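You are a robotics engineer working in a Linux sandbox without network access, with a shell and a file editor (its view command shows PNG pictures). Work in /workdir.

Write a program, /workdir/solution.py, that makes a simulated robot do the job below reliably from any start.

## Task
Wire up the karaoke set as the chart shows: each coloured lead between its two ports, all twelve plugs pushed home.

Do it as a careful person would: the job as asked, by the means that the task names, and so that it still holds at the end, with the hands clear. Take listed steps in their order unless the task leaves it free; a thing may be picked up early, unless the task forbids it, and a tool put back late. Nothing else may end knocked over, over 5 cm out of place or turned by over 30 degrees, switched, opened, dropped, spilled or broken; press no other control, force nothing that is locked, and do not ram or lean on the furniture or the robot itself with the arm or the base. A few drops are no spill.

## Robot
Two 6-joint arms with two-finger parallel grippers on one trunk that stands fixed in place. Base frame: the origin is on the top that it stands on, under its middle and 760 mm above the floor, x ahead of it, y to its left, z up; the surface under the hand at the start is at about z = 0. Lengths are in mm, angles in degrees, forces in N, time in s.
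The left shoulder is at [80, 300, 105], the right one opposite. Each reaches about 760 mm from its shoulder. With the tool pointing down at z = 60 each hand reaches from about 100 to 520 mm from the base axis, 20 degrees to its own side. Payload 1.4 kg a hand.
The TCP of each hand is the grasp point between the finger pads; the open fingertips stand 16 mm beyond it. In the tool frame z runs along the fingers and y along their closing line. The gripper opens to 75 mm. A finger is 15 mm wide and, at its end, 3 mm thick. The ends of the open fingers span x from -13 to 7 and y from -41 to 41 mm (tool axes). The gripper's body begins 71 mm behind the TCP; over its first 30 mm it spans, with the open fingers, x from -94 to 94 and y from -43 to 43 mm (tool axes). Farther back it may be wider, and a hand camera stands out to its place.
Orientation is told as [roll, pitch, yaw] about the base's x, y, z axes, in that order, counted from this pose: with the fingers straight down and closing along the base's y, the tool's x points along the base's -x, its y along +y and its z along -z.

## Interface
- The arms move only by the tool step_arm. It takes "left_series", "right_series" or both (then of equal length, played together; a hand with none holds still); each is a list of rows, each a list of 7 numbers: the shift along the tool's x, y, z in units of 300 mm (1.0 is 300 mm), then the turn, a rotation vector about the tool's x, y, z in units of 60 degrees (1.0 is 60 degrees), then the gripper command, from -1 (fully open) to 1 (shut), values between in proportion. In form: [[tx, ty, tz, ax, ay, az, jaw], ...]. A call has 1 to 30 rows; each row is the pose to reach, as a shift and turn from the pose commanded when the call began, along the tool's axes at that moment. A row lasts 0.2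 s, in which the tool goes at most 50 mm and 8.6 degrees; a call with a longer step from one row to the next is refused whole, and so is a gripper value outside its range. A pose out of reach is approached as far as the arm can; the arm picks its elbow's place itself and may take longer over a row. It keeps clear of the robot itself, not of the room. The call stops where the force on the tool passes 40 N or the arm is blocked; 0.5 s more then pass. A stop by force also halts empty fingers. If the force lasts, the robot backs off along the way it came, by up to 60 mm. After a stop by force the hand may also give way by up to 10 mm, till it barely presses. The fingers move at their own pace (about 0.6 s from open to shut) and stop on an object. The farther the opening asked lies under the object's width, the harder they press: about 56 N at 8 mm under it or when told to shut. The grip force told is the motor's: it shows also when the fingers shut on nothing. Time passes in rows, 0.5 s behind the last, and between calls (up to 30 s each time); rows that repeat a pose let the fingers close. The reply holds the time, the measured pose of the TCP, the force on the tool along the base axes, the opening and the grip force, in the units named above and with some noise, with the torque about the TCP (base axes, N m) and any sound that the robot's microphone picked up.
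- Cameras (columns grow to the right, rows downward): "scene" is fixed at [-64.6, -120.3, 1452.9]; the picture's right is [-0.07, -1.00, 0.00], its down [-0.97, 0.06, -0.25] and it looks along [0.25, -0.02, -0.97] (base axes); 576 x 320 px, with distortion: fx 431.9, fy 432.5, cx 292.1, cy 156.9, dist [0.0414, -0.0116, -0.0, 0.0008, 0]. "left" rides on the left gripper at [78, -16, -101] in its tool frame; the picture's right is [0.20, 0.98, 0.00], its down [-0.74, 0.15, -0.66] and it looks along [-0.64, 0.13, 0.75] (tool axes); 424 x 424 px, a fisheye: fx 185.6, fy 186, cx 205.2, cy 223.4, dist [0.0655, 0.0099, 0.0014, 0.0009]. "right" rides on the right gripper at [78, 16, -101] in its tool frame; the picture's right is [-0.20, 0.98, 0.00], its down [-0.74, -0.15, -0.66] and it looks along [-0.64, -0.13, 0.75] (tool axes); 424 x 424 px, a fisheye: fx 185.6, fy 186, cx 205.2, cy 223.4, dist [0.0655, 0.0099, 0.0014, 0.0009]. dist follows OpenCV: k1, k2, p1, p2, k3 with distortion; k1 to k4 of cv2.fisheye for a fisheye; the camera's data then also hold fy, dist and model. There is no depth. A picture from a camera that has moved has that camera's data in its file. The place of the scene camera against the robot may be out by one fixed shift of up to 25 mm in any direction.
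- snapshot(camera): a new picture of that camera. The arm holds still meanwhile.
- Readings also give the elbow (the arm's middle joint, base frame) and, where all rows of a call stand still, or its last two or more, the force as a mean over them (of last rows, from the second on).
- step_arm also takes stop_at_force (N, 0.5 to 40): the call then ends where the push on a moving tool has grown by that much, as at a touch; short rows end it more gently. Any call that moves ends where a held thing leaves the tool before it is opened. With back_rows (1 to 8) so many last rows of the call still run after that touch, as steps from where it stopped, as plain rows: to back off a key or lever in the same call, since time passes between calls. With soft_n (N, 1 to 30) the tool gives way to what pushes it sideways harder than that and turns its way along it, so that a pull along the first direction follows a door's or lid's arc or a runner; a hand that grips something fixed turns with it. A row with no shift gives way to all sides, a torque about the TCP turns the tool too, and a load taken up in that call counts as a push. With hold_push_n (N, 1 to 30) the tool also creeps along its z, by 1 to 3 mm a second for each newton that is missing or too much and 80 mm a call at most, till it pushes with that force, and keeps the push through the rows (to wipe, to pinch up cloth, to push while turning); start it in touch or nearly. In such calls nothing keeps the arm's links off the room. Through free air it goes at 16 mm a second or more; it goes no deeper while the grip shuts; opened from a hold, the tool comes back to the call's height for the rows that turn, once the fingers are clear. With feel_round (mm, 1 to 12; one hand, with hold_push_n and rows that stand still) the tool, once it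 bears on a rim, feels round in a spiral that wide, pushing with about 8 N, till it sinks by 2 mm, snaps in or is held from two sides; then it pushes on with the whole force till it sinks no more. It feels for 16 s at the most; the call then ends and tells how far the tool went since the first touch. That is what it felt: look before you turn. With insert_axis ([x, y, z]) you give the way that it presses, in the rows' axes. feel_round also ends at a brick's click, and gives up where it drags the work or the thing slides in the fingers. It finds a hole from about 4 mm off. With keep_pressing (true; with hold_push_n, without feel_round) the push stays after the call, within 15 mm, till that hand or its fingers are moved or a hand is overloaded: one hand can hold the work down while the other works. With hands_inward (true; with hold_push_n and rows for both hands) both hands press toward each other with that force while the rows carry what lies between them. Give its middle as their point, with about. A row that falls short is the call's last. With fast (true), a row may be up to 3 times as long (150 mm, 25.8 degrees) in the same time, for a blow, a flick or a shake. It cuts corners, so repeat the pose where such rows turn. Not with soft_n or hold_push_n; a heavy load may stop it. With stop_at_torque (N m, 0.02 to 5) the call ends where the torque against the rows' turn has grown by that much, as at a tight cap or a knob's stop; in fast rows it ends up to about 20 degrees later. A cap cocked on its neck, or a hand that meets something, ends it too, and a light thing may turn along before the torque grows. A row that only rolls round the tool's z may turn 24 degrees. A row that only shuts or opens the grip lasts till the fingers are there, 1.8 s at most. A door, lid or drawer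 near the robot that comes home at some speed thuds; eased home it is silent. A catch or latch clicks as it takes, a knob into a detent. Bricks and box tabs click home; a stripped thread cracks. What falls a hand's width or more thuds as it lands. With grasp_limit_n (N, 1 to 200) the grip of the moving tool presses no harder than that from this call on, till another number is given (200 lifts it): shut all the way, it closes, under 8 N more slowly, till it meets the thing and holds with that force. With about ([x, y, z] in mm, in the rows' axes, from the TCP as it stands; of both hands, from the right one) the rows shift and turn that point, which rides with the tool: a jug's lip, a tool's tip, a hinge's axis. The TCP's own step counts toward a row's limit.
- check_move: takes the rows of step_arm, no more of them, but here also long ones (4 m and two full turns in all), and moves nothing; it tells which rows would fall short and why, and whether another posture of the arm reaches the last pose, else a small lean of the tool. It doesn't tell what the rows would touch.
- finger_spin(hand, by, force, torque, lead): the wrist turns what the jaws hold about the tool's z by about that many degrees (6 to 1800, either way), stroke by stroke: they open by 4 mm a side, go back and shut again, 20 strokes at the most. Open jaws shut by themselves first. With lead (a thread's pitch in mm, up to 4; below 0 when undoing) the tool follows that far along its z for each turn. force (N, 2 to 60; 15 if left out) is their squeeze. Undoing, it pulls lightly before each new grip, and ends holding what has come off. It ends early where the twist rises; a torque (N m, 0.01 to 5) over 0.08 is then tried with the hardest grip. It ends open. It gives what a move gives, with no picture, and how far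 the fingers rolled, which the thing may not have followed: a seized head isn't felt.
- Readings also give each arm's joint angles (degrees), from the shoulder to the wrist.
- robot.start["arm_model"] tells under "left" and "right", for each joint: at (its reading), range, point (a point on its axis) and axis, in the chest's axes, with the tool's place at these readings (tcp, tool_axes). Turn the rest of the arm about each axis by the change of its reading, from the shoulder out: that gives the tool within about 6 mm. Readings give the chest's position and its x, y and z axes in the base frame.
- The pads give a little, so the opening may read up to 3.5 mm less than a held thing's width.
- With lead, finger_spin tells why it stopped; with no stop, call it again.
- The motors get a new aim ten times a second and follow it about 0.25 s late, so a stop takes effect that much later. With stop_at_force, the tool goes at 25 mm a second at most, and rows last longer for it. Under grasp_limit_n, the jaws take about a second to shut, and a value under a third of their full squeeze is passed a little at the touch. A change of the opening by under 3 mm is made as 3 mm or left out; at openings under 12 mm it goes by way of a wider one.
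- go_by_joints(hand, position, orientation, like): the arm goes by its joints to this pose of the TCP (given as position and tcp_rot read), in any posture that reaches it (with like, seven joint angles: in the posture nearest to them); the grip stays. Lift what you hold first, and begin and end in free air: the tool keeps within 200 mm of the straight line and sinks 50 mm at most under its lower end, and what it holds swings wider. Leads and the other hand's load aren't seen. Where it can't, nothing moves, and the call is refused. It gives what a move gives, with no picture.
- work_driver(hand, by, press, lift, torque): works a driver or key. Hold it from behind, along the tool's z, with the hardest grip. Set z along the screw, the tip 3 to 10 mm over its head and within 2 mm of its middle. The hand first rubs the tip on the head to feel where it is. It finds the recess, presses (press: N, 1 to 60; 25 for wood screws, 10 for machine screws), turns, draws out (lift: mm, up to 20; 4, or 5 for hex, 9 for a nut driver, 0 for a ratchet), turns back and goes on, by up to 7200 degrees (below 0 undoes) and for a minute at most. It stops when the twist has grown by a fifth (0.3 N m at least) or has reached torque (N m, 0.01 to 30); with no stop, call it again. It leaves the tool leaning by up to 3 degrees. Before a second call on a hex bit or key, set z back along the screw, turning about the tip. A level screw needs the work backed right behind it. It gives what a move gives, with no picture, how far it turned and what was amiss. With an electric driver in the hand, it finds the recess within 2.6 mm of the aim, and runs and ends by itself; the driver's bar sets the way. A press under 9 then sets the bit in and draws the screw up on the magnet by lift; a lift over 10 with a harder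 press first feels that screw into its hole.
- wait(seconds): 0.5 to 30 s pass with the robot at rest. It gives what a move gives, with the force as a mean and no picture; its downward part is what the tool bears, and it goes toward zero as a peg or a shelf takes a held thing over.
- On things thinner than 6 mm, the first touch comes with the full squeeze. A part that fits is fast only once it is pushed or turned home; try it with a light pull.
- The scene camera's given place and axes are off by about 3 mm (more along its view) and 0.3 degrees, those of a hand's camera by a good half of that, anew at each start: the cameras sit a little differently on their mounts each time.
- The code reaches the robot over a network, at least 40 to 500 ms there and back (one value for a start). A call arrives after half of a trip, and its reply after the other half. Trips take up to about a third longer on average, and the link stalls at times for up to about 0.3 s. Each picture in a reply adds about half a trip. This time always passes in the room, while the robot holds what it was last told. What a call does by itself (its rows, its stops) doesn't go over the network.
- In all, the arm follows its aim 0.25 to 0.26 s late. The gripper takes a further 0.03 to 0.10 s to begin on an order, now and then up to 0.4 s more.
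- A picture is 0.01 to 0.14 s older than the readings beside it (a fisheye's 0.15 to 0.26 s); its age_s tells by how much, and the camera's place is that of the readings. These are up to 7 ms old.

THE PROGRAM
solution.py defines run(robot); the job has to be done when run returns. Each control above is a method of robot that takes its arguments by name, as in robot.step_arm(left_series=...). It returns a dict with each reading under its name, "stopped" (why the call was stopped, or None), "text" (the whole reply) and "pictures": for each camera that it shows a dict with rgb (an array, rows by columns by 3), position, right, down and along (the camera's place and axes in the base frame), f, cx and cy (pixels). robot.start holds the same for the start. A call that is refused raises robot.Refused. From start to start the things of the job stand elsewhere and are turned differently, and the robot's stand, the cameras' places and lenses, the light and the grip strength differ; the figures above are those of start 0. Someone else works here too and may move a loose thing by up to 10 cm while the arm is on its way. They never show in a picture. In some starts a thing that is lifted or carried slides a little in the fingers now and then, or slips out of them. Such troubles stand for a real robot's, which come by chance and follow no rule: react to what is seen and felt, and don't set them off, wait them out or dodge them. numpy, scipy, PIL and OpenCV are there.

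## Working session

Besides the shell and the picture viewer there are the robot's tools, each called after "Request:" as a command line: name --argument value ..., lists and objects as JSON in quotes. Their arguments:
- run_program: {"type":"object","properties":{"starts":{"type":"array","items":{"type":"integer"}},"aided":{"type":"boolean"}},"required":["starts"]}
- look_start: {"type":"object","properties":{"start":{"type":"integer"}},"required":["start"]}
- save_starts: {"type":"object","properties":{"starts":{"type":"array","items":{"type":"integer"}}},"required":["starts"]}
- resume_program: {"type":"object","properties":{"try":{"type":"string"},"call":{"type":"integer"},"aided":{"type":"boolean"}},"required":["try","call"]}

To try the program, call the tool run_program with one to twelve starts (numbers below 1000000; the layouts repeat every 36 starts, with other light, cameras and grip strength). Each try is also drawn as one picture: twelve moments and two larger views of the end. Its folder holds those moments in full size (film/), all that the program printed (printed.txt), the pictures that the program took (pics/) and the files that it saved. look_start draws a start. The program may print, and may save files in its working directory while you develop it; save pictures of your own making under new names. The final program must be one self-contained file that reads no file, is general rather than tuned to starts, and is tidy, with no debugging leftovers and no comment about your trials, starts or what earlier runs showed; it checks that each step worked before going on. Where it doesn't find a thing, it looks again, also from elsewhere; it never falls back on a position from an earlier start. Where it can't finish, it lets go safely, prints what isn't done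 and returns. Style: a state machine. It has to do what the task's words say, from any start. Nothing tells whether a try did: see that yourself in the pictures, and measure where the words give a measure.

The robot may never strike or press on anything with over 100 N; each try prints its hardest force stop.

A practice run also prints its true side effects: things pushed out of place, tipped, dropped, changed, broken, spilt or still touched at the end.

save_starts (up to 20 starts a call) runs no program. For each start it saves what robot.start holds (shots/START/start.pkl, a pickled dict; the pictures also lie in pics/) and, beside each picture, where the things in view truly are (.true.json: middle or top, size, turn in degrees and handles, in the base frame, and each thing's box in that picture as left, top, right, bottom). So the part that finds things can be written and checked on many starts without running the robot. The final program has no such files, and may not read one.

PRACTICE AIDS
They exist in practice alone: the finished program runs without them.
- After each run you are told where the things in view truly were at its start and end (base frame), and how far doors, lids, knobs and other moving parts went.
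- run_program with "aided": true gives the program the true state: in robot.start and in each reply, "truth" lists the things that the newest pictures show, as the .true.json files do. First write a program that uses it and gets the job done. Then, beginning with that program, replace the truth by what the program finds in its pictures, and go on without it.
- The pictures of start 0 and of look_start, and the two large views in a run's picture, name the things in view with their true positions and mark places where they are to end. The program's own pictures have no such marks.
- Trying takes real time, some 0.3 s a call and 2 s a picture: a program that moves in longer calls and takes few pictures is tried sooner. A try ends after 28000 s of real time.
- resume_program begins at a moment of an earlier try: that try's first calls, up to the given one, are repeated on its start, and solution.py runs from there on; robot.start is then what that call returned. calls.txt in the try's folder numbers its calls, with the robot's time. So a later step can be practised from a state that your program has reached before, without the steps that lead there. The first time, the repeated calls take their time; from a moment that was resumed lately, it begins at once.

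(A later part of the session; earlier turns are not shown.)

```bash
cd /workdir && ls && cat x2.py && ls runs | tail -20 && wc -l src/*
```

```text
ba18.pkl
boxes.pkl
build.sh
cam.py
chk.py
col.py
data.py
dev.py
devlog.py
dv.py
e1.py
e2.py
e3.py
e4.py
e5.py
e6.py
e7.py
e8.py
ed.py
fitfont.py
h3.py
kin.py
m18.py
mk.sh
mm.py
mont.py
o1.txt
o2.txt
obs_005_start18.pkl
obs_005_start25.pkl
obs_005_start9.pkl
old
open_left.npy
open_right.npy
ortho.py
ov.py
pics
pitch.pkl
pu.sh
q.py
runs
rv.py
sharp.py
shots
sol.py
solution.py
src
st.py
st032.pkl
start0
t1.py
t10.py
t11.py
t12.py
t13.py
t14.py
t15.py
t16.py
t17.py
t18.py
t19.py
t2.py
t20.py
t21.py
t22.py
t23.py
t24.py
t25.py
t26.py
t27.py
t28.py
t29.py
t3.py
t30.py
t31.py
t32.py
t33.py
t34.py
t35.py
t36.py
t37.py
t38.py
t39.py
t4.py
t5.py
t6.py
t7.py
t8.py
t9.py
tex.pkl
tex.py
tm.py
ts.sh
tt.sh
up.py
v
vis0.py
x1.py
x2.py
xarm.py
xd2.py
xdo.py
xh.py
xlib.py

RESUME=('/workdir/runs/041_start66/states.pkl',884)
DOWN=4
def xpush(s):
    arm,way=s.arm,s.socket.way; line=s.tip(); sn=arm.snaps
    def rnd(f,g):
        tip=line+((s.tip()-line)@way+1)*way
        arm.press([s.held.tool_pose(tip,way,s.roll+s.swing*k) for k in (0,1,-1,1,-1,1,-1,0)],f*way-g*UP,tip)
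        v=arm.look(); s.track_box(v); h=copy.copy(s.held); h.pose=h.pose.copy(); ok=h.track(v,4)
        print('f %.1f down %.1f depth %.1f box'%(f,g,s.depth()),s.socket.box.pose[[0,1,2,5]],'miss',s.miss(),'held',h.pose,ok,'F',force(s),'SNAP' if arm.snaps>sn else '')
    for f in (5,5,5.5,6,6,6.5,7,7,7.5,8,8.5,9):
        rnd(f,DOWN)
        if arm.snaps>sn: break
    for f,g in ((6,4),(7,4),(8,4),(9,4),(10,4),(9,8),(10,8),(11,8),(12,8),(5,0),(6,0),(7,0),(8,0)): rnd(f,g)
    s.let_go()
Wiring.push=xpush
033_start0
034_start0
035_start0
035_start18
036_start10
036_start18
037_start18
037_start29
038_start18
038_start29
039_start43
039_start65
040_start37
040_start39
040_start58
040_start79
041_start52
041_start62
041_start66
041_start94
   10 src/00_head.py
   68 src/10_geometry.py
   92 src/20_view.py
  340 src/30_faces.py
  274 src/40_plugs.py
  215 src/50_arm.py
  134 src/60_room.py
  656 src/70_job.py
 1789 total
```

```bash
cd /workdir && cat src/70_job.py
```

```text
# ---------------------------------------------------------------- the job

# Each lead's port on the mixer, then its other box and its port there.
CHART = {"blue": ("OUT L", "LEFT", "IN"), "yellow": ("MIC 1", "MICS", "A"), "green": ("MIC 2", "MICS", "B"),
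         "purple": ("MUSIC L", "MUSIC", "L"), "red": ("MUSIC R", "MUSIC", "R"), "orange": ("OUT R", "RIGHT", "IN")}
PLUGGING_TILTS = (46, 42, 39)  # how far the hand leans back over the cord
# Ways to fit before a port, the best first: the hand's clearance, its twist to either side and the most that it leans aside.
FITS = [(4, 15, 20), (4, 10, 20), (4, 10, 35), (1, 10, 35), (1, 5, 35), (-3, 5, 35), (-8, 5, 35)]
AMPLE_FIT = (7, 10, 20)
SHIFTING_GRASPS = [(tilt, behind) for behind in (0, 7, 13, -7) for tilt in (20, 0, 10, 33, 46, -15, -30)]
PLUGGING_GRASP = 8.0  # how far behind the middle of its body a plug is held to be plugged in
LEAST_PUSH, FIRST_PUSH, MOST_PUSH = 4.0, 6.0, 10.0  # a box slides under 6 to 15 N
MOST_MISS = 9.0  # how far off its port a pin that sits in the hole can seem to be
OPEN = 25.0  # an opening that passes over a plug's body
HOVER, STANDOFF = 45.0, 14.0
TOUCH = 5.0  # how far under the table top the fingertips aim, so as to rest on it
SEARCH = [(0, 0), (0, 0), (0, 1.6), (0, -1.6), (1.4, 0), (-1.4, 0), (0, 3.2), (0, -3.2)]  # aside and up from a port
MOST_SHIFT, MOST_SWING = 40.0, 23.0  # how far a box may be pushed and turned to make room
HOME_GAP = 4.0  # the widest gap that a picture may show at a plug that is home
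MOST_TURNS, MOST_NUDGES = 10, 12


class Socket:
    """A port and how far its plug has got. The gap is that between panel and plug, None while the port is empty."""

    def __init__(self, colour, box, label):
        self.colour, self.box, self.label = colour, box, label
        self.gap, self.home, self.checked = None, False, False
        self.turns = self.troubles = self.misses = 0
        self.spots = []  # where its plug has been laid on the way

    def __str__(self):
        return f"the {self.colour} plug for {self.box.name} {self.label}"

    @property
    def port(self):
        return self.box.port(self.label)

    @property
    def way(self):
        return heading(self.box.yaw)

    @property
    def left(self):
        return heading(self.box.yaw + 90)

    def plug_at(self, gap):
        return Plug(self.colour, [*(self.port - (gap + BODY_LENGTH / 2) * self.way), 0, self.box.yaw])

    def measure(self, view):
        """Reads the gap off a picture that the box was tracked in. Tells whether the picture settles it."""
        trials = [self.plug_at(gap) for gap in np.arange(0, self.plug_at(0).pin + 1, 2)]
        plug = max(trials, key=lambda trial: trial.likeness(view))
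        if trials[0].sample(view, view.hidden, [-30, -16, 0, 16], [0]).any():
            return False
        if plug.likeness(view) < 0.25:
            self.gap, self.home = None, False
            return True
        ridge = [plug.middle + plug.radius * UP + aside * self.left for aside in (-1.5, 0, 1.5)]
        front, sharpness = plug.colour_end(view, ridge, self.way, np.arange(6, 26, 0.25))
        if sharpness < 0.08:
            return False
        gap = (self.port - plug.middle) @ self.way - front
        self.home &= gap < HOME_GAP
        self.gap = 0.0 if self.home else max(gap, 0.0)
        return True


class Wiring:
    """The state machine. Each state is a method that returns the next one."""

    def __init__(self, robot):
        self.robot, self.arms = robot, [Arm(robot, "left"), Arm(robot, "right")]
        self.boxes, self.first_seen, self.sockets, self.loose = {}, {}, [], []
        self.surveys = self.searches = self.nudges = 0
        self.most_push = dict.fromkeys(PANELS, MOST_PUSH)  # lowered for a box once it has slid
        self.arm = self.socket = self.plug = self.held = None  # what is in work
        self.sweep = self.spot = None  # another cord's move that the plug first has to give way to, and where it is to lie
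        self.tilt = self.roll = self.swing = self.behind = 0  # how it is held and twisted
        self.touch = 0.0  # how deep behind the panel its tip seemed to be when it was set on

    def run(self):
        state = self.survey
        while state:
            try:
                state = state()
            except (Trouble, self.robot.Refused) as trouble:
                print(f"While at '{state.__name__}': {trouble}")
                state = {self.recover: self.finish, self.finish: None}.get(state, self.recover)

    # ---- states that look and decide

    def survey(self):
        """Looks along the row with both hands, finds the boxes and the plugs and calibrates the arms."""
        self.surveys += 1
        views, sightings = [], []

        def look_from(arm, y):
            yaw = (0, 15, -15)[self.surveys % 3 - 1]
            for x, z, tilt in ((290, 200, 44), (280, 140, 18))[:1 if y < 0 else 2]:
                arm.move((np.array([x, y * arm.outward, z]), tool_axes(tilt, yaw)))
                views.append(arm.look())
                sightings.extend((views[-1], box) for box in find_boxes(views[-1], list(PANELS)))

        for arm in self.arms:
            arm.move(self.parking(arm))
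            arm.grip(OPEN)
        for arm in self.arms:
            for y in (300, 130, -20):
                look_from(arm, y)
            arm.move(self.parking(arm))
        middles = [box.pose[1] for _, box in sightings if box.name == "MIXER"]
        for arm, y in product(self.arms, (450, 600)):
            if not middles or y < np.median(middles) * arm.outward + 500:
                look_from(arm, y)
        missing = set(PANELS) - {box.name for _, box in sightings}
        if missing:
            print("Not found:", ", ".join(sorted(missing)))
            return self.survey if self.surveys < 3 else self.finish
        self.boxes = calibrate(self.arms, sightings)
        self.first_seen = {name: Block.of_box(box) for name, box in self.boxes.items()}
        self.sockets = [Socket(colour, self.boxes[name], label) for colour, (on_mixer, other, on_other) in CHART.items()
                        for name, label in (("MIXER", on_mixer), (other, on_other))]
        for view in views:
            view.shift(*view.arm.chain.forward(view.joints)[:2])
            self.note_plugs(view)
        return self.choose

    def choose(self):
        """Picks the next plug. Those for the mixer lie closest together and have to cross, so they come first."""
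        self.sweep = self.spot = None
        waiting = [socket for socket in self.sockets if not socket.home and socket.turns < MOST_TURNS]
        started = [socket for socket in waiting if socket.gap is not None]
        pairs = {socket: plug for socket, plug in self.pairs().items() if socket in waiting}
        if started:
            return self.take_on(started[0], None, self.verify)
        if len(pairs) == len(waiting):
            self.searches = 0
        elif self.searches < (2 if pairs else 5):
            return self.search
        if not pairs:
            unchecked = [socket for socket in self.sockets if socket.home and not socket.checked]
            return self.take_on(unchecked[0], None, self.verify) if unchecked else self.finish
        for socket in pairs:
            if self.nudges < MOST_NUDGES and self.stroke_for(socket.box) and not self.stances_at(socket, FITS[:2]):
                self.socket = socket
                self.use(self.arm_for(socket))
                return self.make_room
        blockers = {socket: self.blockers(socket, pairs) for socket in pairs}

        def rank(socket):
            off_centre = abs(socket.port[1] - self.boxes["MIXER"].pose[1])
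            outer = socket.box.name != "MIXER"
            return socket.troubles, outer, bool(blockers[socket]), off_centre if outer else -off_centre

        socket = min(pairs, key=rank)
        if blockers[socket]:
            self.sweep = pairs[socket], socket.plug_at(0), PLUG_SPACING * len(blockers[socket])
            socket = blockers[socket][-1]
        return self.take_on(socket, pairs[socket], self.locate)

    def search(self):
        """Looks over the table in front of the row until every loose plug is known."""
        self.searches += 1
        pairs = self.pairs()
        ports = [socket.port[1] for socket in self.sockets if socket.gap is None and socket not in pairs]
        places = np.linspace(self.boxes["RIGHT"].pose[1] - 120, self.boxes["LEFT"].pose[1] + 120, 7 + self.searches)
        for y in sorted(places, key=lambda y: abs(y - ports[0])):
            if len(self.loose) < sum(socket.gap is None for socket in self.sockets):
                self.use(self.arms[int(y < 0)])
                self.look_down_on(np.array([280 + 55 * (self.searches % 2), y, 0]))
        return self.choose

    def make_room(self):
        """Turns a box that stands half behind its neighbour, by pushing one end of its front, until the hand fits."""
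        arm, socket, box = self.arm, self.socket, self.socket.box
        self.nudges += 1
        self.look_at_port()
        stroke = self.stroke_for(box)
        if not stroke or self.nudges > MOST_NUDGES or self.stances_at(socket, [AMPLE_FIT]):
            return self.choose
        blocker = min(self.others(box), key=lambda other: Block.of_box(other).distance(socket.plug_at(30).middle[None]))
        side = math.copysign(1, (blocker.pose[:3] - box.pose[:3]) @ socket.left)
        axes = tool_axes(52, side * max(side * box.yaw, 5))
        course, fingertips = heading(box.yaw - 20 * side), axes @ [-1, 0, 18]

        def place(beyond):
            return box.place([side * (box.panel.half_width - 14), 8]) + beyond * course

        arm.grip(0)
        self.travel((place(-20) - fingertips + 15 * UP, axes))
        self.track_box(arm.look())
        arm.move((place(-3) - fingertips, axes), exact=True)
        force, correction = 3.0, np.zeros(3)
        for share in (0.2, 0.3, 0.4, 0.5, 0.6, 0.7, 0.8, 0.9, 1, 1):
            goal = place(share * stroke)
            arm.press([(goal + correction - fingertips, axes)], force * socket.way, goal, wiggle=True)
            lack = goal - fingertips - arm.position
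            force = np.clip(force + 0.15 * lack @ socket.way, 0, 14)
            correction += 0.5 * (lack - (lack @ socket.way) * socket.way)
        arm.move((place(-20) - fingertips, axes), (place(-20) - fingertips + 15 * UP, axes))
        box.pose += [*(0.7 * stroke * heading(box.yaw - 45 * side)), 0, 0, side * stroke / 2.7]
        return self.make_room

    def locate(self):
        """Finds the plug anew from above and settles how to hold it: to plug it in, or first to lay it elsewhere."""
        view = self.look_down_on(self.plug.middle)
        expected, self.plug = self.plug, self.pairs().get(self.socket)
        if self.plug is expected and not (expected.track(view, 8) and expected.likeness(view) > 0.4):
            self.loose.remove(expected)
            return self.choose
        if self.plug is None or np.linalg.norm(self.plug.middle - expected.middle) > 60:
            return self.choose
        self.behind = PLUGGING_GRASP
        for self.tilt, self.roll, self.swing in [] if self.sweep else self.fitting_stances():
            if self.can_grasp(self.plug, self.tilt, self.behind):
                return self.pick
        self.spot, self.tilt, self.behind = self.plan_shift(view)
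        self.socket.spots.append(self.spot.middle)
        return self.pick

    def verify(self):
        """Looks at a port from above to see how far its plug is in, and at the plugs beside it."""
        socket = self.socket
        socket.checked = True
        for aside in (0, 35, -35):
            view = self.look_at_port(aside)
            if socket.measure(view):
                break
        for other in self.sockets:
            if other.home and not other.checked and other.box is socket.box and np.linalg.norm(other.port - socket.port) < 70:
                other.checked = other.measure(view)
        if socket.gap is None:
            raise Trouble(f"{socket} is not in its port")
        return self.choose if socket.home or socket.turns >= MOST_TURNS else self.regrip

    # ---- states that handle a plug

    def pick(self):
        arm, plug, tilt = self.arm, self.plug, self.tilt

        def pose(height):
            return raised(grasp_pose(plug, tilt, self.behind), height)

        self.travel(pose(HOVER))
        view = arm.look()
        plug.covariance = plug.covariance + np.diag([0, 0, 1.5, 5, 0]) ** 2
        if not plug.track(view, 8) and plug.likeness(view) < 0.2:
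            raise Trouble(f"{self.socket} is no longer where it was")
        if plug.dip > 1 and self.can_grasp(plug, tilt - plug.dip, self.behind):
            tilt -= plug.dip
        arm.move(pose(15), exact=True)
        plug.track(arm.look(), 4)
        arm.move(pose(-TOUCH), pace=4)
        self.loose.remove(plug)
        self.take_hold(plug)
        arm.move(pose(12))
        return self.lay_down if self.spot else self.carry

    def lay_down(self):
        """Lays the held plug on the table, at the spot chosen for it or else where it came from."""
        spot = self.spot or self.plug
        pose = grasp_pose(spot, self.tilt, self.behind)
        self.travel(raised(pose, HOVER))
        self.arm.move(raised(pose, -TOUCH / 2), pace=7)
        self.let_go()
        self.loose.append(spot)
        return self.choose

    def carry(self):
        """Brings the plug before its port, making sure on the way that the box still stands there."""
        (x, y, _), axes = self.plugging_pose(STANDOFF + 45)
        viewpoints = [(np.array([max(x, LANE - 5), y + aside, 130]), axes) for aside in (0, 50, -50)]
        box = self.socket.box
        if len(box.panel.ports) > 1 and np.linalg.norm(self.socket.port - self.plug.middle) < 200 and abs(self.plug.yaw - box.yaw) < 35:
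            viewpoints.insert(0, raised((self.arm.position, self.arm.axes), 30))
        self.find_box(viewpoints)
        self.check_hold()
        self.travel(raised(self.plugging_pose(STANDOFF), 20))
        self.sight()
        return self.enter

    def enter(self):
        """Lines the pin up with the port by sight and sets it on with a light push."""
        arm, socket = self.arm, self.socket
        aside, up = SEARCH[socket.misses % len(SEARCH)]
        offset = aside * socket.left + up * UP
        for gap in (8, 5, 5):
            arm.move(self.plugging_pose(gap, offset), exact=True)
            self.sight()
            if gap < 8 and np.linalg.norm(self.miss() + offset) < 1.5:
                break
        arm.move(self.plugging_pose(-2.5, offset), pace=8, exact=True)
        for force in (2, 3.5):
            self.sight()
            self.touch = max(self.depth(), 1)
            arm.press([self.plugging_pose(-self.touch, offset)], force * socket.way, self.tip(), wiggle=True)
        return self.push

    def regrip(self):
        """Takes hold again of a plug that is only part of the way in."""
        arm, socket = self.arm, self.socket
< truncated lines 303-352 >
...   def back_off(self):
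        """Takes a pin that seems to have missed its hole back for another try."""
        self.socket.misses += 1
        if self.socket.misses % 4 == 0:
            raise Trouble(f"{self.socket} did not find its hole")
        if not self.draw_back():
            return self.push
        self.held.sightings = 0
        self.sight()
        return self.enter

    def recover(self):
        """Frees the hand after a step that failed, laying down what it holds."""
        arm, socket = self.arm, self.socket
        if socket is None:
            return self.survey if self.surveys < 3 else self.finish
        socket.troubles += 1
        if self.held and socket.gap is None and arm.opening > self.held.radius:
            try:
                if np.linalg.norm(self.miss()) > 15 or self.depth() < -STANDOFF / 2 or self.draw_back():
                    return self.lay_down()
            except Trouble as trouble:
                print(f"While laying a plug down: {trouble}")
        self.let_go()
        return self.choose

    def finish(self):
        for socket in self.sockets:
            if not socket.home:
                print(f"Not done: {socket} is {'not plugged in' if socket.gap is None else 'not pushed home'}.")
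        if not self.sockets:
            print("Not done: no lead is plugged in.")
        if self.arm:
            self.let_go()
            self.travel(self.parking(self.arm))

    # ---- what is where

    def note_plugs(self, view):
        """Brings the list of loose plugs up to date with a picture."""
        found = find_plugs(view)
        loose = []
        for colour in COLOURS:
            seated = [socket.plug_at(socket.gap).middle - view.eye for socket in self.sockets
                      if socket.colour == colour and socket.gap is not None]
            new = [plug for plug in found if plug.colour == colour and all(
                np.linalg.norm(np.cross(unit(plug.middle - view.eye), sight)) > 15 for sight in seated)]
            old = [plug for plug in self.loose if plug.colour == colour and not self.is_gone(plug, view)
                   and all(np.linalg.norm(plug.middle - other.middle) > 20 for other in new)]
            old.sort(key=lambda plug: -np.linalg.norm(plug.middle - view.eye))
            loose += (new + old)[:2 - len(seated)]
        self.loose = loose

    @staticmethod
    def is_gone(plug, view):
        near = np.linalg.norm(plug.middle - view.eye) < 300
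        return near and not plug.sample(view, view.hidden, [-30, 0, 30], [0]).any() and not np.any(
            plug.sample(view, view.colour, [-8, 0, 8], [-6, 0, 6]) == plug.label)

    def note_box(self, box, view, least_shift=0.0):
        """Looks for a box in a picture, at its old place first, and notes where it stands. Tells whether it shows."""
        seen = fit_box(Box(box.name, box.pose, box.yaw), view, self.others(box))
        if seen is None or (np.linalg.norm(seen.pose[:2] - box.pose[:2]) > 10 and max(seen.share, seen.title_likeness(view)) < 0.75):
            seen = next(iter(find_boxes(view, [box.name])), None)
        if seen is None or np.linalg.norm(seen.pose[:2] - box.pose[:2]) > 130:
            return False
        if np.linalg.norm(seen.pose[:2] - box.pose[:2]) >= least_shift:
            vars(box).update(vars(seen))
        return True

    def track_box(self, view):
        """Follows the box in work from close by. Tells whether it shows."""
        box = self.socket.box
        if box.track(view, 4, self.others(box)):
            return True
        box.covariance = box.covariance + np.diag([3.0, 3, 3, 1, 1, 4]) ** 2
        return any(box.track(view, reach, self.others(box)) for reach in (4, 16))

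    def others(self, box):
        return [other for other in self.boxes.values() if other is not box]

    def pairs(self):
        """The loose plug for each empty socket, matched from left to right."""
        pairs = {}
        for colour in COLOURS:
            plugs = sorted((plug for plug in self.loose if plug.colour == colour), key=lambda plug: plug.middle[1])
            empty = sorted((socket for socket in self.sockets if socket.colour == colour and socket.gap is None),
                           key=lambda socket: socket.port[1])
            if len(plugs) < len(empty):
                empty = [min(empty, key=lambda socket: np.linalg.norm(socket.port - plug.middle)) for plug in plugs]
            pairs.update(zip(empty, plugs))
        return pairs

    def blocks(self, socket):
        """What a hand has to keep clear of while it works for a socket."""
        return [Block.of_box(box) for box in self.boxes.values()] + [
            Block.of_plug(other.plug_at(other.gap)) for other in self.sockets if other.gap is not None and other is not socket]

    # ---- planning

    def take_on(self, socket, plug, state):
        self.socket, self.plug = socket, plug
        socket.turns += 1
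        self.use(self.arm_for(socket, plug))
        return state

    def arm_for(self, socket, plug=None):
        y = (socket.port - 300 * socket.way)[1] + (plug.middle[1] if plug else 0)
        return self.arms[int(y < 0)]

    def stroke_for(self, box):
        """How far one end of a box may be pushed next, so that it stays near where it stood; 0 if not at all."""
        first, now = self.first_seen[box.name], Block.of_box(box)
        stroke = min(24, 1.6 * (MOST_SHIFT - np.linalg.norm(now.middle - first.middle)),
                     2.6 * (MOST_SWING - np.linalg.norm(turn_of(now.axes @ first.axes.T))))
        return stroke if stroke > 6 else 0

    def stances_at(self, socket, fits=FITS):
        """The tilts at which the hand fits before a port, each with the least roll and the twist, by the first fit that leaves any."""
        arm, plug, blocks = self.arm_for(socket), socket.plug_at(0), self.blocks(socket) + [TABLE]

        @cache
        def room(tilt, roll, opening, gap):
            poses = [rolled(grasp_pose(at, tilt, PLUGGING_GRASP), at, roll) for at in (plug, socket.plug_at(gap))]
            return clearance(hand_shape(arm, opening), poses, blocks)

        stances = {}
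        for margin, swing, most_roll in fits:
            for roll, tilt in product(sorted(range(-most_roll, most_roll + 1, 5), key=abs), PLUGGING_TILTS):
                if tilt not in stances and room(tilt, roll, OPEN, plug.pin + STANDOFF) > margin and all(
                        room(tilt, end, 2 * plug.radius, plug.pin - 5) > margin for end in (roll - swing, roll + swing)):
                    stances[tilt] = tilt, roll, swing
            if stances:
                break
        return list(stances.values())

    def fitting_stances(self):
        stances = self.stances_at(self.socket)
        if not stances:
            raise Trouble(f"the hand has no room to push {self.socket} in")
        return stances

    @staticmethod
    def blockers(socket, pairs):
        """The sockets whose plugs have to give way before a cord can be drawn to a port, the nearest first."""
        plug = pairs[socket]
        others = sorted((other for other in pairs if other is not socket and len(other.spots) < 2),
                        key=lambda other: np.linalg.norm(pairs[other].middle - plug.middle))
        row = []
        for other in others:
            if intrusion(pairs[other], plug, socket.plug_at(0), CORD_MARGIN + 0.9 * PLUG_SPACING * len(row)):
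                row.append(other)
        return row

    def can_grasp(self, plug, tilt, behind):
        pose = grasp_pose(plug, tilt, behind)
        poses = [raised(pose, height) for height in (HOVER, HOVER / 2, 0)]
        return clearance(hand_shape(self.arm, OPEN), poses, self.blocks(self.socket)) > 4 and self.arm.can_take(*poses)

    def plan_shift(self, view):
        """A bare spot for the plug, clear of the other cords' way, from which it can be plugged in, and a grasp to move it by."""
        plug, socket, blocks = self.plug, self.socket, self.blocks(self.socket)
        others = {other: loose for other, loose in self.pairs().items() if other is not socket}
        mate = next(other for other in self.sockets if other.colour == socket.colour and other is not socket)
        far_end = others[mate].middle if mate in others else mate.port
        leash = max(np.linalg.norm(far_end - end) for end in (plug.middle, socket.port)) + 30

        def cost(spot):
            in_the_way = intrusion(spot, *self.sweep) if self.sweep else 0
            crossed = sum(intrusion(loose, plug, spot) > 0 or (loose.middle[1] < plug.middle[1]) != (loose.middle[1] < spot.middle[1])
                          for loose in others.values())
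            tried = sum(np.linalg.norm(spot.middle - before) < 40 for before in socket.spots)
            return (np.linalg.norm(spot.middle - plug.middle) + 1.1 * np.linalg.norm(spot.middle - socket.port)
                    + 6 * in_the_way + 400 * crossed + 120 * tried + 2500 * clutter(view, spot, (-40, 40), 24))

        spots = [Plug(plug.colour, [x, plug.middle[1] + dy, plug.radius, 0, 0])
                 for x, dy in product(range(250, 391, 15), range(-180, 181, 12))]
        spots = [spot for spot in spots if np.linalg.norm(spot.middle - far_end) < leash
                 and min(block.distance(np.array([spot.middle, spot.tip])) for block in blocks) > 22]
        grasps = list(islice((grasp for grasp in SHIFTING_GRASPS if self.can_grasp(plug, *grasp)), 3))
        for spot in sorted(spots, key=cost)[:120] if grasps else []:
            sprung = (Plug(plug.colour, [*spot.middle, 0, yaw]) for yaw in (0, 25, -25))
            if all(self.can_grasp(lying, PLUGGING_TILTS[0], PLUGGING_GRASP + 8) for lying in sprung):
                for grasp in grasps:
                    if self.can_grasp(spot, *grasp):
                        return spot, *grasp
        raise Trouble(f"no way to lay {socket} elsewhere")

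    def plugging_pose(self, gap, offset=0.0):
        """The tool's pose that holds the pin's tip so far before the port."""
        return self.held.tool_pose(self.socket.port + offset - gap * self.socket.way, self.socket.way, self.roll)

    @staticmethod
    def parking(arm):
        return np.array([290, 300 * arm.outward, 200]), tool_axes(44, 0)

    # ---- moving and sensing

    def use(self, arm):
        if self.arm not in (None, arm):
            self.travel(self.parking(self.arm))
        self.arm = arm

    def travel(self, *goals, exact=False):
        """Takes the working hand to the first of some poses that it can reach, clear of the boxes and the trunk."""
        arm, blocks = self.arm, self.blocks(self.socket)
        shape = hand_shape(arm, arm.opening, self.held)
        for allowed, goal in product((0, -4), goals):
            for way in routes((arm.position, arm.axes), goal):
                if route_margin(shape, way, blocks) >= allowed and arm.can_follow(*way[1:]):
                    return arm.move(*way[1:], exact=exact)
        raise Trouble(f"no clear way for the {arm.side} hand to {np.round(goals[0][0])}")

    def look_down_on(self, place):
        self.travel(*[(np.array([np.clip(place[0] - 5, 270, 330), place[1], z]), tool_axes(tilt, 0))
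                      for z, tilt in ((135, 10), (120, 22), (115, 34))])
        view = self.arm.look()
        for box in self.boxes.values():
            if box.is_in_plain_view(view):
                self.note_box(box, view, least_shift=10)
        self.note_plugs(view)
        return view

    def look_at_port(self, aside=0):
        socket = self.socket
        self.arm.grip(OPEN)
        x, y, _ = socket.port - 60 * socket.way + aside * socket.left
        return self.find_box([(np.array([max(x - back, 285), y + further, 115]), tool_axes(tilt, socket.box.yaw))
                              for back, further, tilt in ((0, 0, 25), (0, 60, 25), (0, -60, 25), (60, 0, 36))])

    def find_box(self, viewpoints):
        """Looks from one pose after another until the box in work shows. Returns that picture."""
        for tried in range(len(viewpoints)):
            self.travel(*viewpoints[tried:])
            view = self.arm.look()
            if self.note_box(self.socket.box, view):
                return view
        raise Trouble(f"{self.socket.box.name} is not in sight")

    def take_hold(self, plug):
        self.arm.grip(0)
        self.held = HeldPlug(plug, self.arm.position, self.arm.axes, self.arm.grip_middle)
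        for socket in self.sockets:
            socket.checked = False
        self.check_hold()

    def twist(self, tip, force):
        """Turns the held plug to and fro about its axis, its tip at a place and under a push."""
        way, sides = self.socket.way, [0, *[1, -1] * (45 // self.swing), 0]
        self.arm.press([self.held.tool_pose(tip, way, self.roll + self.swing * side) for side in sides], force * way, tip)

    def draw_back(self):
        """Draws the pin gently away from the panel. Tells whether it came; if not, it sits in its hole."""
        socket = self.socket
        line = self.tip() - self.depth() * socket.way
        for _ in range(2):
            self.twist(line - STANDOFF * socket.way, 0)
            self.track_box(self.arm.look())
            if self.depth() < -STANDOFF / 2:
                socket.gap = None
                return True
        socket.gap = np.clip(self.held.pin - self.depth(), 0, self.held.pin)
        return False

    def let_go(self):
        arm = self.arm
        if self.held:
            arm.move((arm.position, arm.axes))
        arm.grip(OPEN)
        self.held = None
        if arm.position[2] < 60:
            arm.move(raised((arm.position, arm.axes), 62 - arm.position[2]))

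    def check_hold(self):
        if abs(self.arm.opening - (2 * self.held.radius - 1.3)) > 1.8:
            raise Trouble(f"the fingers do not hold {self.socket} by its body")

    def tip(self):
        return self.held.in_room(self.held.tip, self.arm.position, self.arm.axes)

    def depth(self):
        """How far behind the panel the pin's tip is."""
        return (self.tip() - self.socket.port) @ self.socket.way

    def miss(self):
        """The way along the panel from the pin's tip to the port."""
        return self.socket.port - self.tip() + self.depth() * self.socket.way

    def sight(self):
        """Takes a picture of the port and the held plug, and corrects the places of both.

        Other cords may cover the plug. Its last known place will do if it was seen lately or has been picked up anew."""
        self.check_hold()
        for reach in (4, 6):
            view = self.arm.look()
            box_shows = self.track_box(view)
            if self.held.track(view, reach) and box_shows:
                self.arm.grip_middle = self.held.pose[1]
                return
        if not box_shows or not (self.held.sightings or self.socket.troubles):
            raise Trouble(f"{self.socket} and its port are not both in sight")


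def run(robot):
    Wiring(robot).run()
```

```bash
cd /workdir && sed -n 298,356p src/70_job.py; cat src/50_arm.py; cat dev.py
```

```text
        return self.push

    def regrip(self):
        """Takes hold again of a plug that is only part of the way in."""
        arm, socket = self.arm, self.socket
        socket.turns += 1
        self.tilt, self.roll, self.swing = self.fitting_stances()[0]

        def pose(height):
            plug = socket.plug_at(socket.gap)
            return raised(rolled(grasp_pose(plug, self.tilt, PLUGGING_GRASP), plug, self.roll), height)

        self.travel(pose(32), exact=True)
        for height in (16, 1):
            self.track_box(arm.look())
            arm.move(pose(height), exact=True)
        self.take_hold(socket.plug_at(socket.gap))
        self.sight()
        return self.push

    def push(self):
        """Pushes the plug home while twisting it to and fro, which takes less force than would slide the box."""
        arm, socket, way = self.arm, self.socket, self.socket.way
        regripped, snaps, name = socket.gap is not None, arm.snaps, socket.box.name
        line, depths, force = self.tip(), [self.depth()], FIRST_PUSH
        first_stand = stand = socket.port @ way
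        while len(depths) < 20 and stand < first_stand + 12 and depths[-1] < self.held.pin + 6:
            force = min(force, self.most_push[name])
            self.twist(line + ((self.tip() - line) @ way + 1) * way, force)
            if arm.snaps > snaps:
                self.twist(self.tip() + way, min(force, FIRST_PUSH))
                socket.gap, socket.home = 0.0, True
                break
            self.check_hold()
            self.track_box(arm.look())
            depths.append(self.depth())
            if socket.port @ way > stand + 4:
                stand, self.most_push[name] = socket.port @ way, max(force - 1, LEAST_PUSH)
            if np.linalg.norm(self.miss()) > MOST_MISS:
                return self.back_off
            if socket.gap is None and depths[-1] < self.touch + 5:
                if len(depths) > 3:
                    break
                continue
            socket.gap = max(self.held.pin - depths[-1], 0)
            if force == self.most_push[name] and len(depths) > 4 and depths[-1] < depths[-4] + 1:
                socket.home = regripped and socket.gap < 1
                break
            force += depths[-1] < depths[-2] + 1.2
        if socket.gap is None:
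            return self.back_off
        self.let_go()
        return self.verify

    def back_off(self):
        """Takes a pin that seems to have missed its hole back for another try."""
        self.socket.misses += 1
        if self.socket.misses % 4 == 0:
            raise Trouble(f"{self.socket} did not find its hole")
# ---------------------------------------------------------------- the arms

DRIVEN_JOINTS = [0, 1, 3, 4, 5, 6]
JOINT_STIFFNESS = np.array([80.0, 80, 80, 10, 10, 10])  # N m per radian
DEAD_BAND = np.array([0.15, 0.33, -0.32, 0.55, 0.27, 0.2])  # degrees that friction lets each joint trail
WIGGLE = [4 * DEAD_BAND * (-1) ** row * (1 - row / 12) for row in range(12)] + [0 * DEAD_BAND] * 3
USUAL_ERRORS = np.array([0, 0.5, -1.1, 1.6, 0, 0, -1, 0, 0, 0])  # see Chain.corrected
ERROR_SPREAD = np.array([0.3, 0.4, 0.6, 3, 2, 3, 0.3, 2, 2, 2])
FREE_RADIUS = 275.0  # from here outward a hand is clear of its own shoulder
FULL_OPENING = 75.0
MOST_ROWS = 30


class Trouble(Exception):
    """A step did not work out."""


class Chain:
    """An arm's kinematics in the base frame."""

    def __init__(self, model, chest_position, chest_axes):
        def pick(name):
            return np.array(model[name], float)[DRIVEN_JOINTS]

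        chest_axes = np.array(chest_axes, float)
        self.rest, self.limits = pick("at"), pick("range")
        self.pivots, self.hinges = pick("point") @ chest_axes + chest_position, unit(pick("axis") @ chest_axes)
        self.position = np.array(model["tcp"]) @ chest_axes + chest_position
        self.axes = Rotation.from_matrix((np.array(model["tool_axes"]) @ chest_axes).T).as_matrix()

    def corrected(self, errors):
        """The chain as it truly is, given how far each joint, the hand's pitch and its place at rest are off."""
        chain = copy.copy(self)
        chain.rest, chain.axes = self.rest - errors[:6], self.axes @ turn([0, errors[6], 0])
        shift = self.position + errors[7:] - chain.forward(self.rest)[0]
        chain.pivots, chain.position = self.pivots + shift, self.position + shift
        return chain

    def forward(self, joints):
        """The tool's position and axes, and the Jacobian in metres and radians."""
        rotation, shift, hinges, pivots = np.eye(3), np.zeros(3), [], []
        for hinge, pivot, angle in zip(self.hinges, self.pivots, np.radians(joints - self.rest)):
            hinges.append(rotation @ hinge)
            pivots.append(rotation @ pivot + shift)
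            rotation = rotation @ cv2.Rodrigues(hinge * angle)[0]
            shift = pivots[-1] - rotation @ pivot
        position = rotation @ self.position + shift
        return position, rotation @ self.axes, np.hstack([np.cross(hinges, position - pivots) / 1000, hinges]).T

    def solve(self, position, axes, joints):
        """The joint angles for a pose that lie nearest to the given ones, or None."""
        for _ in range(30):
            reached, turned, jacobian = self.forward(joints)
            miss = np.concatenate([(position - reached) / 1000, np.radians(turn_of(axes @ turned.T))])
            if np.linalg.norm(miss) < 1e-5:
                return joints
            step = np.degrees(np.linalg.lstsq(jacobian, miss, rcond=1e-4)[0])
            joints = joints + step * min(1.0, 25 / np.abs(step).max())
        return None

    def give(self, joints, force, point):
        """How far the aim has to lie beyond the joints for the tool to exert a force at a point."""
        position, _, jacobian = self.forward(joints)
        return np.degrees(jacobian.T @ np.concatenate([force, np.cross(point - position, force) / 1000]) / JOINT_STIFFNESS)


class Arm:
    """One arm. Its joints are soft, so it keeps apart where it is and where it has been told to be (its aim)."""

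    def __init__(self, robot, side):
        self.robot, self.side, self.jaw, self.snaps = robot, side, -1.0, 0
        self.outward = 1 if side == "left" else -1
        self.grip_middle = 0.0  # how far aside its camera shows a plug that lies midway between the fingers
        self.as_read = Chain(robot.start["arm_model"][side], robot.start["chest position"], robot.start["chest axes"])
        self.chain = self.as_read.corrected(USUAL_ERRORS)
        self._read(robot.start)
        self._start_afresh()

    @property
    def position(self):
        return self.chain.forward(self.joints)[0]

    @property
    def axes(self):
        return self.chain.forward(self.joints)[1]

    def _start_afresh(self):
        """Notes that the aim is where the arm is, and that the sag under the aim is yet to be measured."""
        self.aim, self.sag, self.sag_aim = self.joints, np.zeros(6), np.zeros(6)

    def _read(self, reply):
        side = self.side
        position = np.array(reply[side + "_position"], float)
        axes = Rotation.from_euler("xyz", reply[side + "_tcp_rot"], degrees=True).as_matrix() @ TOOL_DOWN
        self.joints = self.as_read.solve(position, axes, np.array(reply[side + "_joint angles"])[DRIVEN_JOINTS])
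        self.opening = reply[side + "_width"]
        self.snaps += "snap" in str(reply.get("heard"))

    def _series(self, aims):
        position, axes, _ = self.as_read.forward(self.aim)
        return {self.side + "_series": [
            [*map(float, (there - position) @ axes / 300), *map(float, turn_of(axes.T @ turned) / 60), self.jaw]
            for there, turned, _ in map(self.as_read.forward, aims)]}

    def follow(self, aims):
        """Plays joint aims, one a row."""
        for first in range(0, len(aims), MOST_ROWS):
            part = aims[first:first + MOST_ROWS]
            reply = self.robot.step_arm(**self._series(part))
            self._read(reply)
            self.aim = part[-1]
            if reply["stopped"] or "out of reach" in reply["text"]:
                self._start_afresh()
                raise Trouble(f"the {self.side} arm was stopped: {reply['stopped'] or 'out of reach'}")

    def _line(self, start, end, pace):
        """Joint aims along a straight line of the tool, pace mm apart."""
        (here, axes, _), (there, turned, _) = self.chain.forward(start), self.chain.forward(end)
        swing = turn_of(turned @ axes.T)
        count = max(1, math.ceil(np.linalg.norm(there - here) / pace), math.ceil(np.linalg.norm(swing) / 7.8))
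        aims = [start]
        for share in np.arange(1, count + 1) / count:
            aims.append(self._solve(here + share * (there - here), turn(share * swing) @ axes, aims[-1]))
        return aims[1:]

    def _solve(self, position, axes, near):
        joints = self.chain.solve(position, axes, near)
        if joints is None or np.any(joints < self.chain.limits[:, 0] + 1) or np.any(joints > self.chain.limits[:, 1] - 1):
            raise Trouble(f"the {self.side} arm cannot reach {np.round(position)}")
        return joints

    def _aims(self, poses):
        joints, aims = self.joints, []
        for position, axes in poses:
            joints = self._solve(position, axes, joints)
            aims.append(joints + self.sag)
        return aims

    def _path(self, poses, pace):
        aims = [self.aim]
        for aim in self._aims(poses):
            if np.abs(aim - aims[-1]).max() > 1e-3:
                aims += self._line(aims[-1], aim, pace) + [aim]
        return aims

    def can_follow(self, *poses):
        try:
            self._path(poses, 30)
            return "fall short" not in self.robot.check_move(**self._series(self._aims(poses)))["text"]
        except (Trouble, self.robot.Refused):
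            return False

    def can_take(self, *poses):
        """Tells whether poses are in reach with some room to spare, coming by way of the free space round the shoulder."""
        lead_in = []
        for position, axes in ((self.position, self.axes), poses[0]):
            outward = (position - self.chain.pivots[0]) * [1, 1, 0]
            lead_in.append((position + max(FREE_RADIUS - np.linalg.norm(outward), 0) * unit(outward), axes))
        return self.can_follow(*lead_in, *[(position - [10, 0, 0], axes) for position, axes in poses])

    def move(self, *poses, pace=30, exact=False):
        """Goes through poses in free air. To end exactly, a dying wiggle frees the joints from their friction."""
        aims = self._path(poses, pace)
        self.follow(aims[1:] + [aims[-1] + wiggle for wiggle in (WIGGLE if exact else WIGGLE[-1:])])
        if exact:
            news = min(1.0, 0.5 + np.linalg.norm(self.aim - self.sag_aim) / 20)
            self.sag, self.sag_aim = self.sag + news * (self.aim - self.joints - self.sag), self.aim

    def press(self, poses, force, point, wiggle=False):
        """Makes for nearby poses, one after the other, and exerts a force at a point once it is there."""
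        aims = [self.aim]
        for aim in self._aims(poses):
            aims += self._line(aims[-1], aim + self.chain.give(aim - self.sag, force, point), 8 if wiggle else 30)
        self.follow(aims[1:] + [aims[-1] + offset for offset in (WIGGLE if wiggle else WIGGLE[-2:])])

    def grip(self, opening):
        self.jaw = float(np.clip(1 - 2 * opening / FULL_OPENING, -1, 1))
        self.follow([self.aim])

    def look(self):
        picture = self.robot.snapshot(camera=self.side)["pictures"][self.side]
        view = View(picture, *self.as_read.forward(self.joints)[:2], self.opening)
        view.shift(self.position, self.axes)
        view.arm, view.joints = self, self.joints
        return view


def calibrate(arms, sightings):
    """Corrects the arms' chains from (view, box) pairs: a box stands level and in one place, however it is seen.

    Returns the boxes by name."""
    firsts = {box.name: box.pose[[0, 1, 5]] for _, box in sightings}
    weights = [np.linalg.inv(np.linalg.cholesky(2 * box.covariance + np.diag([0.8] * 3 + [0.3, 0.5, 0.3]) ** 2))
               for _, box in sightings]
    usual, spread = np.tile(USUAL_ERRORS, len(arms)), np.tile(ERROR_SPREAD, len(arms))

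    def places(x):
        return dict(zip(firsts, x[len(usual):].reshape(-1, 3)))

    def misfit(x):
        for arm, errors in zip(arms, np.split(x[:len(usual)], len(arms))):
            arm.chain = arm.as_read.corrected(errors)
        misses = []
        for (view, box), weight in zip(sightings, weights):
            position, axes, _ = view.arm.chain.forward(view.joints)
            back, (*place, yaw) = view.tool_axes @ axes.T, places(x)[box.name]
            origin = view.tool_position + back @ ([*place, PORT_HEIGHT] - position)
            angles = Rotation.from_matrix(back @ turn([0, 0, yaw])).as_euler("xyz", degrees=True)
            misses.append(weight @ (box.pose - [*origin, *angles]))
        return np.concatenate(misses)

    fit, _, _ = robust_fit(misfit, lambda x: (x[:len(usual)] - usual) / spread, np.concatenate([usual, *firsts.values()]))
    return {name: Box(name, place, place[2]) for name, place in places(fit).items()}




# ---- dev harness
import pickle, time, functools, traceback
np.set_printoptions(precision=1,suppress=True,linewidth=200)
LOG=[]; CALLS=[0]; TR=open('trace.txt','w')
def tr(*a): print('%4d'%CALLS[0],*a,file=TR,flush=True)
class Rec:
    def __init__(s,robot): s.r=robot; s.start=dict(robot.start); s.Refused=robot.Refused; s.keep('start',{},robot.start)
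    def keep(s,n,k,o): LOG.append((n,k,{a:({c:{x:y for x,y in p.items() if x!='rgb'} for c,p in b.items()} if a=='pictures' else b) for a,b in o.items()}))
    def __getattr__(s,n):
        def f(**k):
            try: o=getattr(s.r,n)(**k)
            except s.Refused as e: tr('REFUSED',n,e); raise
            CALLS[0]+=1; s.keep(n,k,o)
            if o.get('stopped') or o.get('heard') or 'out of reach' in o['text']: tr('   !',o.get('stopped'),o.get('heard'),[l[:160] for l in o['text'].split('\n') if 'reach' in l])
            return o
        return f
def wrap(cls,name,before=None,after=None):
    f=getattr(cls,name)
    @functools.wraps(f)
    def g(s,*a,**k):
        if before: before(s,*a,**k)
        try: o=f(s,*a,**k)
        except Trouble as e:
            if before: tr('   TROUBLE',e)
            raise
        if after: after(s,o,*a,**k)
        return o
    setattr(cls,name,g)
def snap_state(s):
    d={k:v for k,v in vars(s).items() if k!='robot'}; rs=[a.robot for a in s.arms]
    for a in s.arms: a.robot=None
    STATES.append((CALLS[0],pickle.loads(pickle.dumps(plain(d)))))
    for a,r in zip(s.arms,rs): a.robot=r
def plain(o,memo=None):
    memo={} if memo is None else memo
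    if isinstance(o,(Arm,Chain,Box,Plug,Socket,Block)):
        if id(o) not in memo:
            memo[id(o)]=d={'__cls':type(o).__name__}; d.update({k:plain(v,memo) for k,v in vars(o).items() if k!='panel'})
        return memo[id(o)]
    if isinstance(o,dict): return {k:plain(v,memo) for k,v in o.items()}
    if isinstance(o,(list,tuple)): return [plain(v,memo) for v in o]
    return o
def unplain(o,memo=None):
    memo={} if memo is None else memo
    if isinstance(o,dict) and '__cls' in o:
        if id(o) not in memo:
            memo[id(o)]=x=object.__new__(globals()[o['__cls']]); vars(x).update({k:unplain(v,memo) for k,v in o.items() if k!='__cls'})
            if isinstance(x,Box): x.panel=PANELS[x.name]
        return memo[id(o)]
    if isinstance(o,dict): return {k:unplain(v,memo) for k,v in o.items()}
    if isinstance(o,list): return [unplain(v,memo) for v in o]
    return o
STATES=[]
def boxes(s): return ' '.join('%s(%.0f,%.0f,%.1f)'%(n,*b.pose[[0,1,5]]) for n,b in sorted(s.boxes.items(),key=lambda k:-k[1].pose[1]))
def loose(s): return ' '.join('%s(%.0f,%.0f,%.0f)'%(p.colour[:2],*p.pose[[0,1,4]]) for p in sorted(s.loose,key=lambda p:-p.pose[1]))
def entering(name):
    def f(s):
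        snap_state(s); STATES[-1]+=(name,)
        if name!='choose': tr(name.upper(),s.socket,s.arm and s.arm.side,*(('tilt',s.tilt,s.roll,s.swing,s.behind,s.plug.pose,'spot',s.spot and s.spot.pose[:2]) if name=='pick' else ()))
    return f
for name in 'survey choose search make_room locate verify pick lay_down carry enter regrip push back_off recover finish'.split():
    wrap(Wiring,name,entering(name),(lambda s,o:tr(boxes(s),'\n    ',loose(s))) if name in('survey','finish','make_room','search') else None)
def force(s): return np.array([o for n,_,o in LOG if 'left_position' in o][-1][s.arm.side+'_wrist_force'])
def on_sight(s,_):
    w=s.socket.way; e=s.socket.port-s.tip(); tr('     gap %.1f side %.1f up %.1f'%(e@w,e@np.cross(UP,w),e[2]),getattr(s,'_F',''),'box',s.socket.box.pose[[0,1,2,5]],'' if s._tb else 'NOBOX','held',s.held.pose[1:],'' if OKS['h'] else 'NOHELD','f',force(s).round()); s._F=''
OKS={}
wrap(Wiring,'sight',None,on_sight)
wrap(Wiring,'track_box',None,lambda s,o,*a,**k:(setattr(s,'_tb',o),s.held and STATES[-1][2] in('push','back_off','recover') and tr('       seen %.1f miss %.1f'%(s.depth(),np.linalg.norm(s.miss())),s.socket.box.pose[[0,1,5]],o)))
wrap(HeldPlug,'track',None,lambda s,o,*a:OKS.update(h=o))
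def on_press(a,o,poses,f,p,wiggle=False):
    s=JOB[0]
    if s.held: w=s.socket.way; e=s.socket.port-s.tip(); tr('     %s%.1f > %.1f side %.1f up %.1f'%('P' if wiggle else 'T',np.linalg.norm(f),e@w,e@np.cross(UP,w),e[2]),'f',force(s).round())
    else: tr('     press %.1f'%np.linalg.norm(f),a.position,a.position-poses[0][0],'box',s.socket.box.pose[[0,1,5]],'f',force(s).round())
wrap(Arm,'press',None,on_press); JOB=[None]
wrap(Wiring,'take_hold',None,lambda s,o,p:tr('     hold',s.held.pose,s.arm.opening,'f',force(s).round()))
wrap(Plug,'colour_end',None,lambda s,o,v,st,way,steps:OKS.update(e=(s.middle+o[0]*way,o[1])))
wrap(Socket,'measure',lambda s,v:OKS.update(e=(s.port-99*s.way,0)),lambda s,o,v:tr('     measure',s.label,o,s.gap and round(s.gap,1),'seen %.1f sharp %.2f'%((s.port-OKS['e'][0])@s.way,OKS['e'][1]),s.home,s.box.pose[[0,1,5]]))
wrap(Wiring,'note_box',lambda s,b,*a,**k:setattr(s,'_bp',b.pose),lambda s,o,b,v,least_shift=0:(not o or np.linalg.norm(b.pose-s._bp)>5) and tr('     note',b.name,o,s._bp[[0,1,2,5]],b.pose))
def run(robot):
    r=Rec(robot); t=time.time()
    try:
        if RESUME:
            job=object.__new__(Wiring); call,d,name=[x for x in pickle.load(open(RESUME[0],'rb')) if x[0]==RESUME[1]][0]
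            vars(job).update(unplain(d)); job.robot=r; CALLS[0]=call
            for a in job.arms: a.robot=r; a._read(robot.start) if a.side+'_position' in robot.start else None
            job.survey=getattr(job,name)
        else: job=Wiring(r)
        JOB[0]=job; job.run()
    except Exception: tr(traceback.format_exc()); raise
    finally:
        tr('real time %.0f'%(time.time()-t)); pickle.dump(LOG,open('log.pkl','wb')); pickle.dump(STATES,open('states.pkl','wb'))
RESUME=None
```

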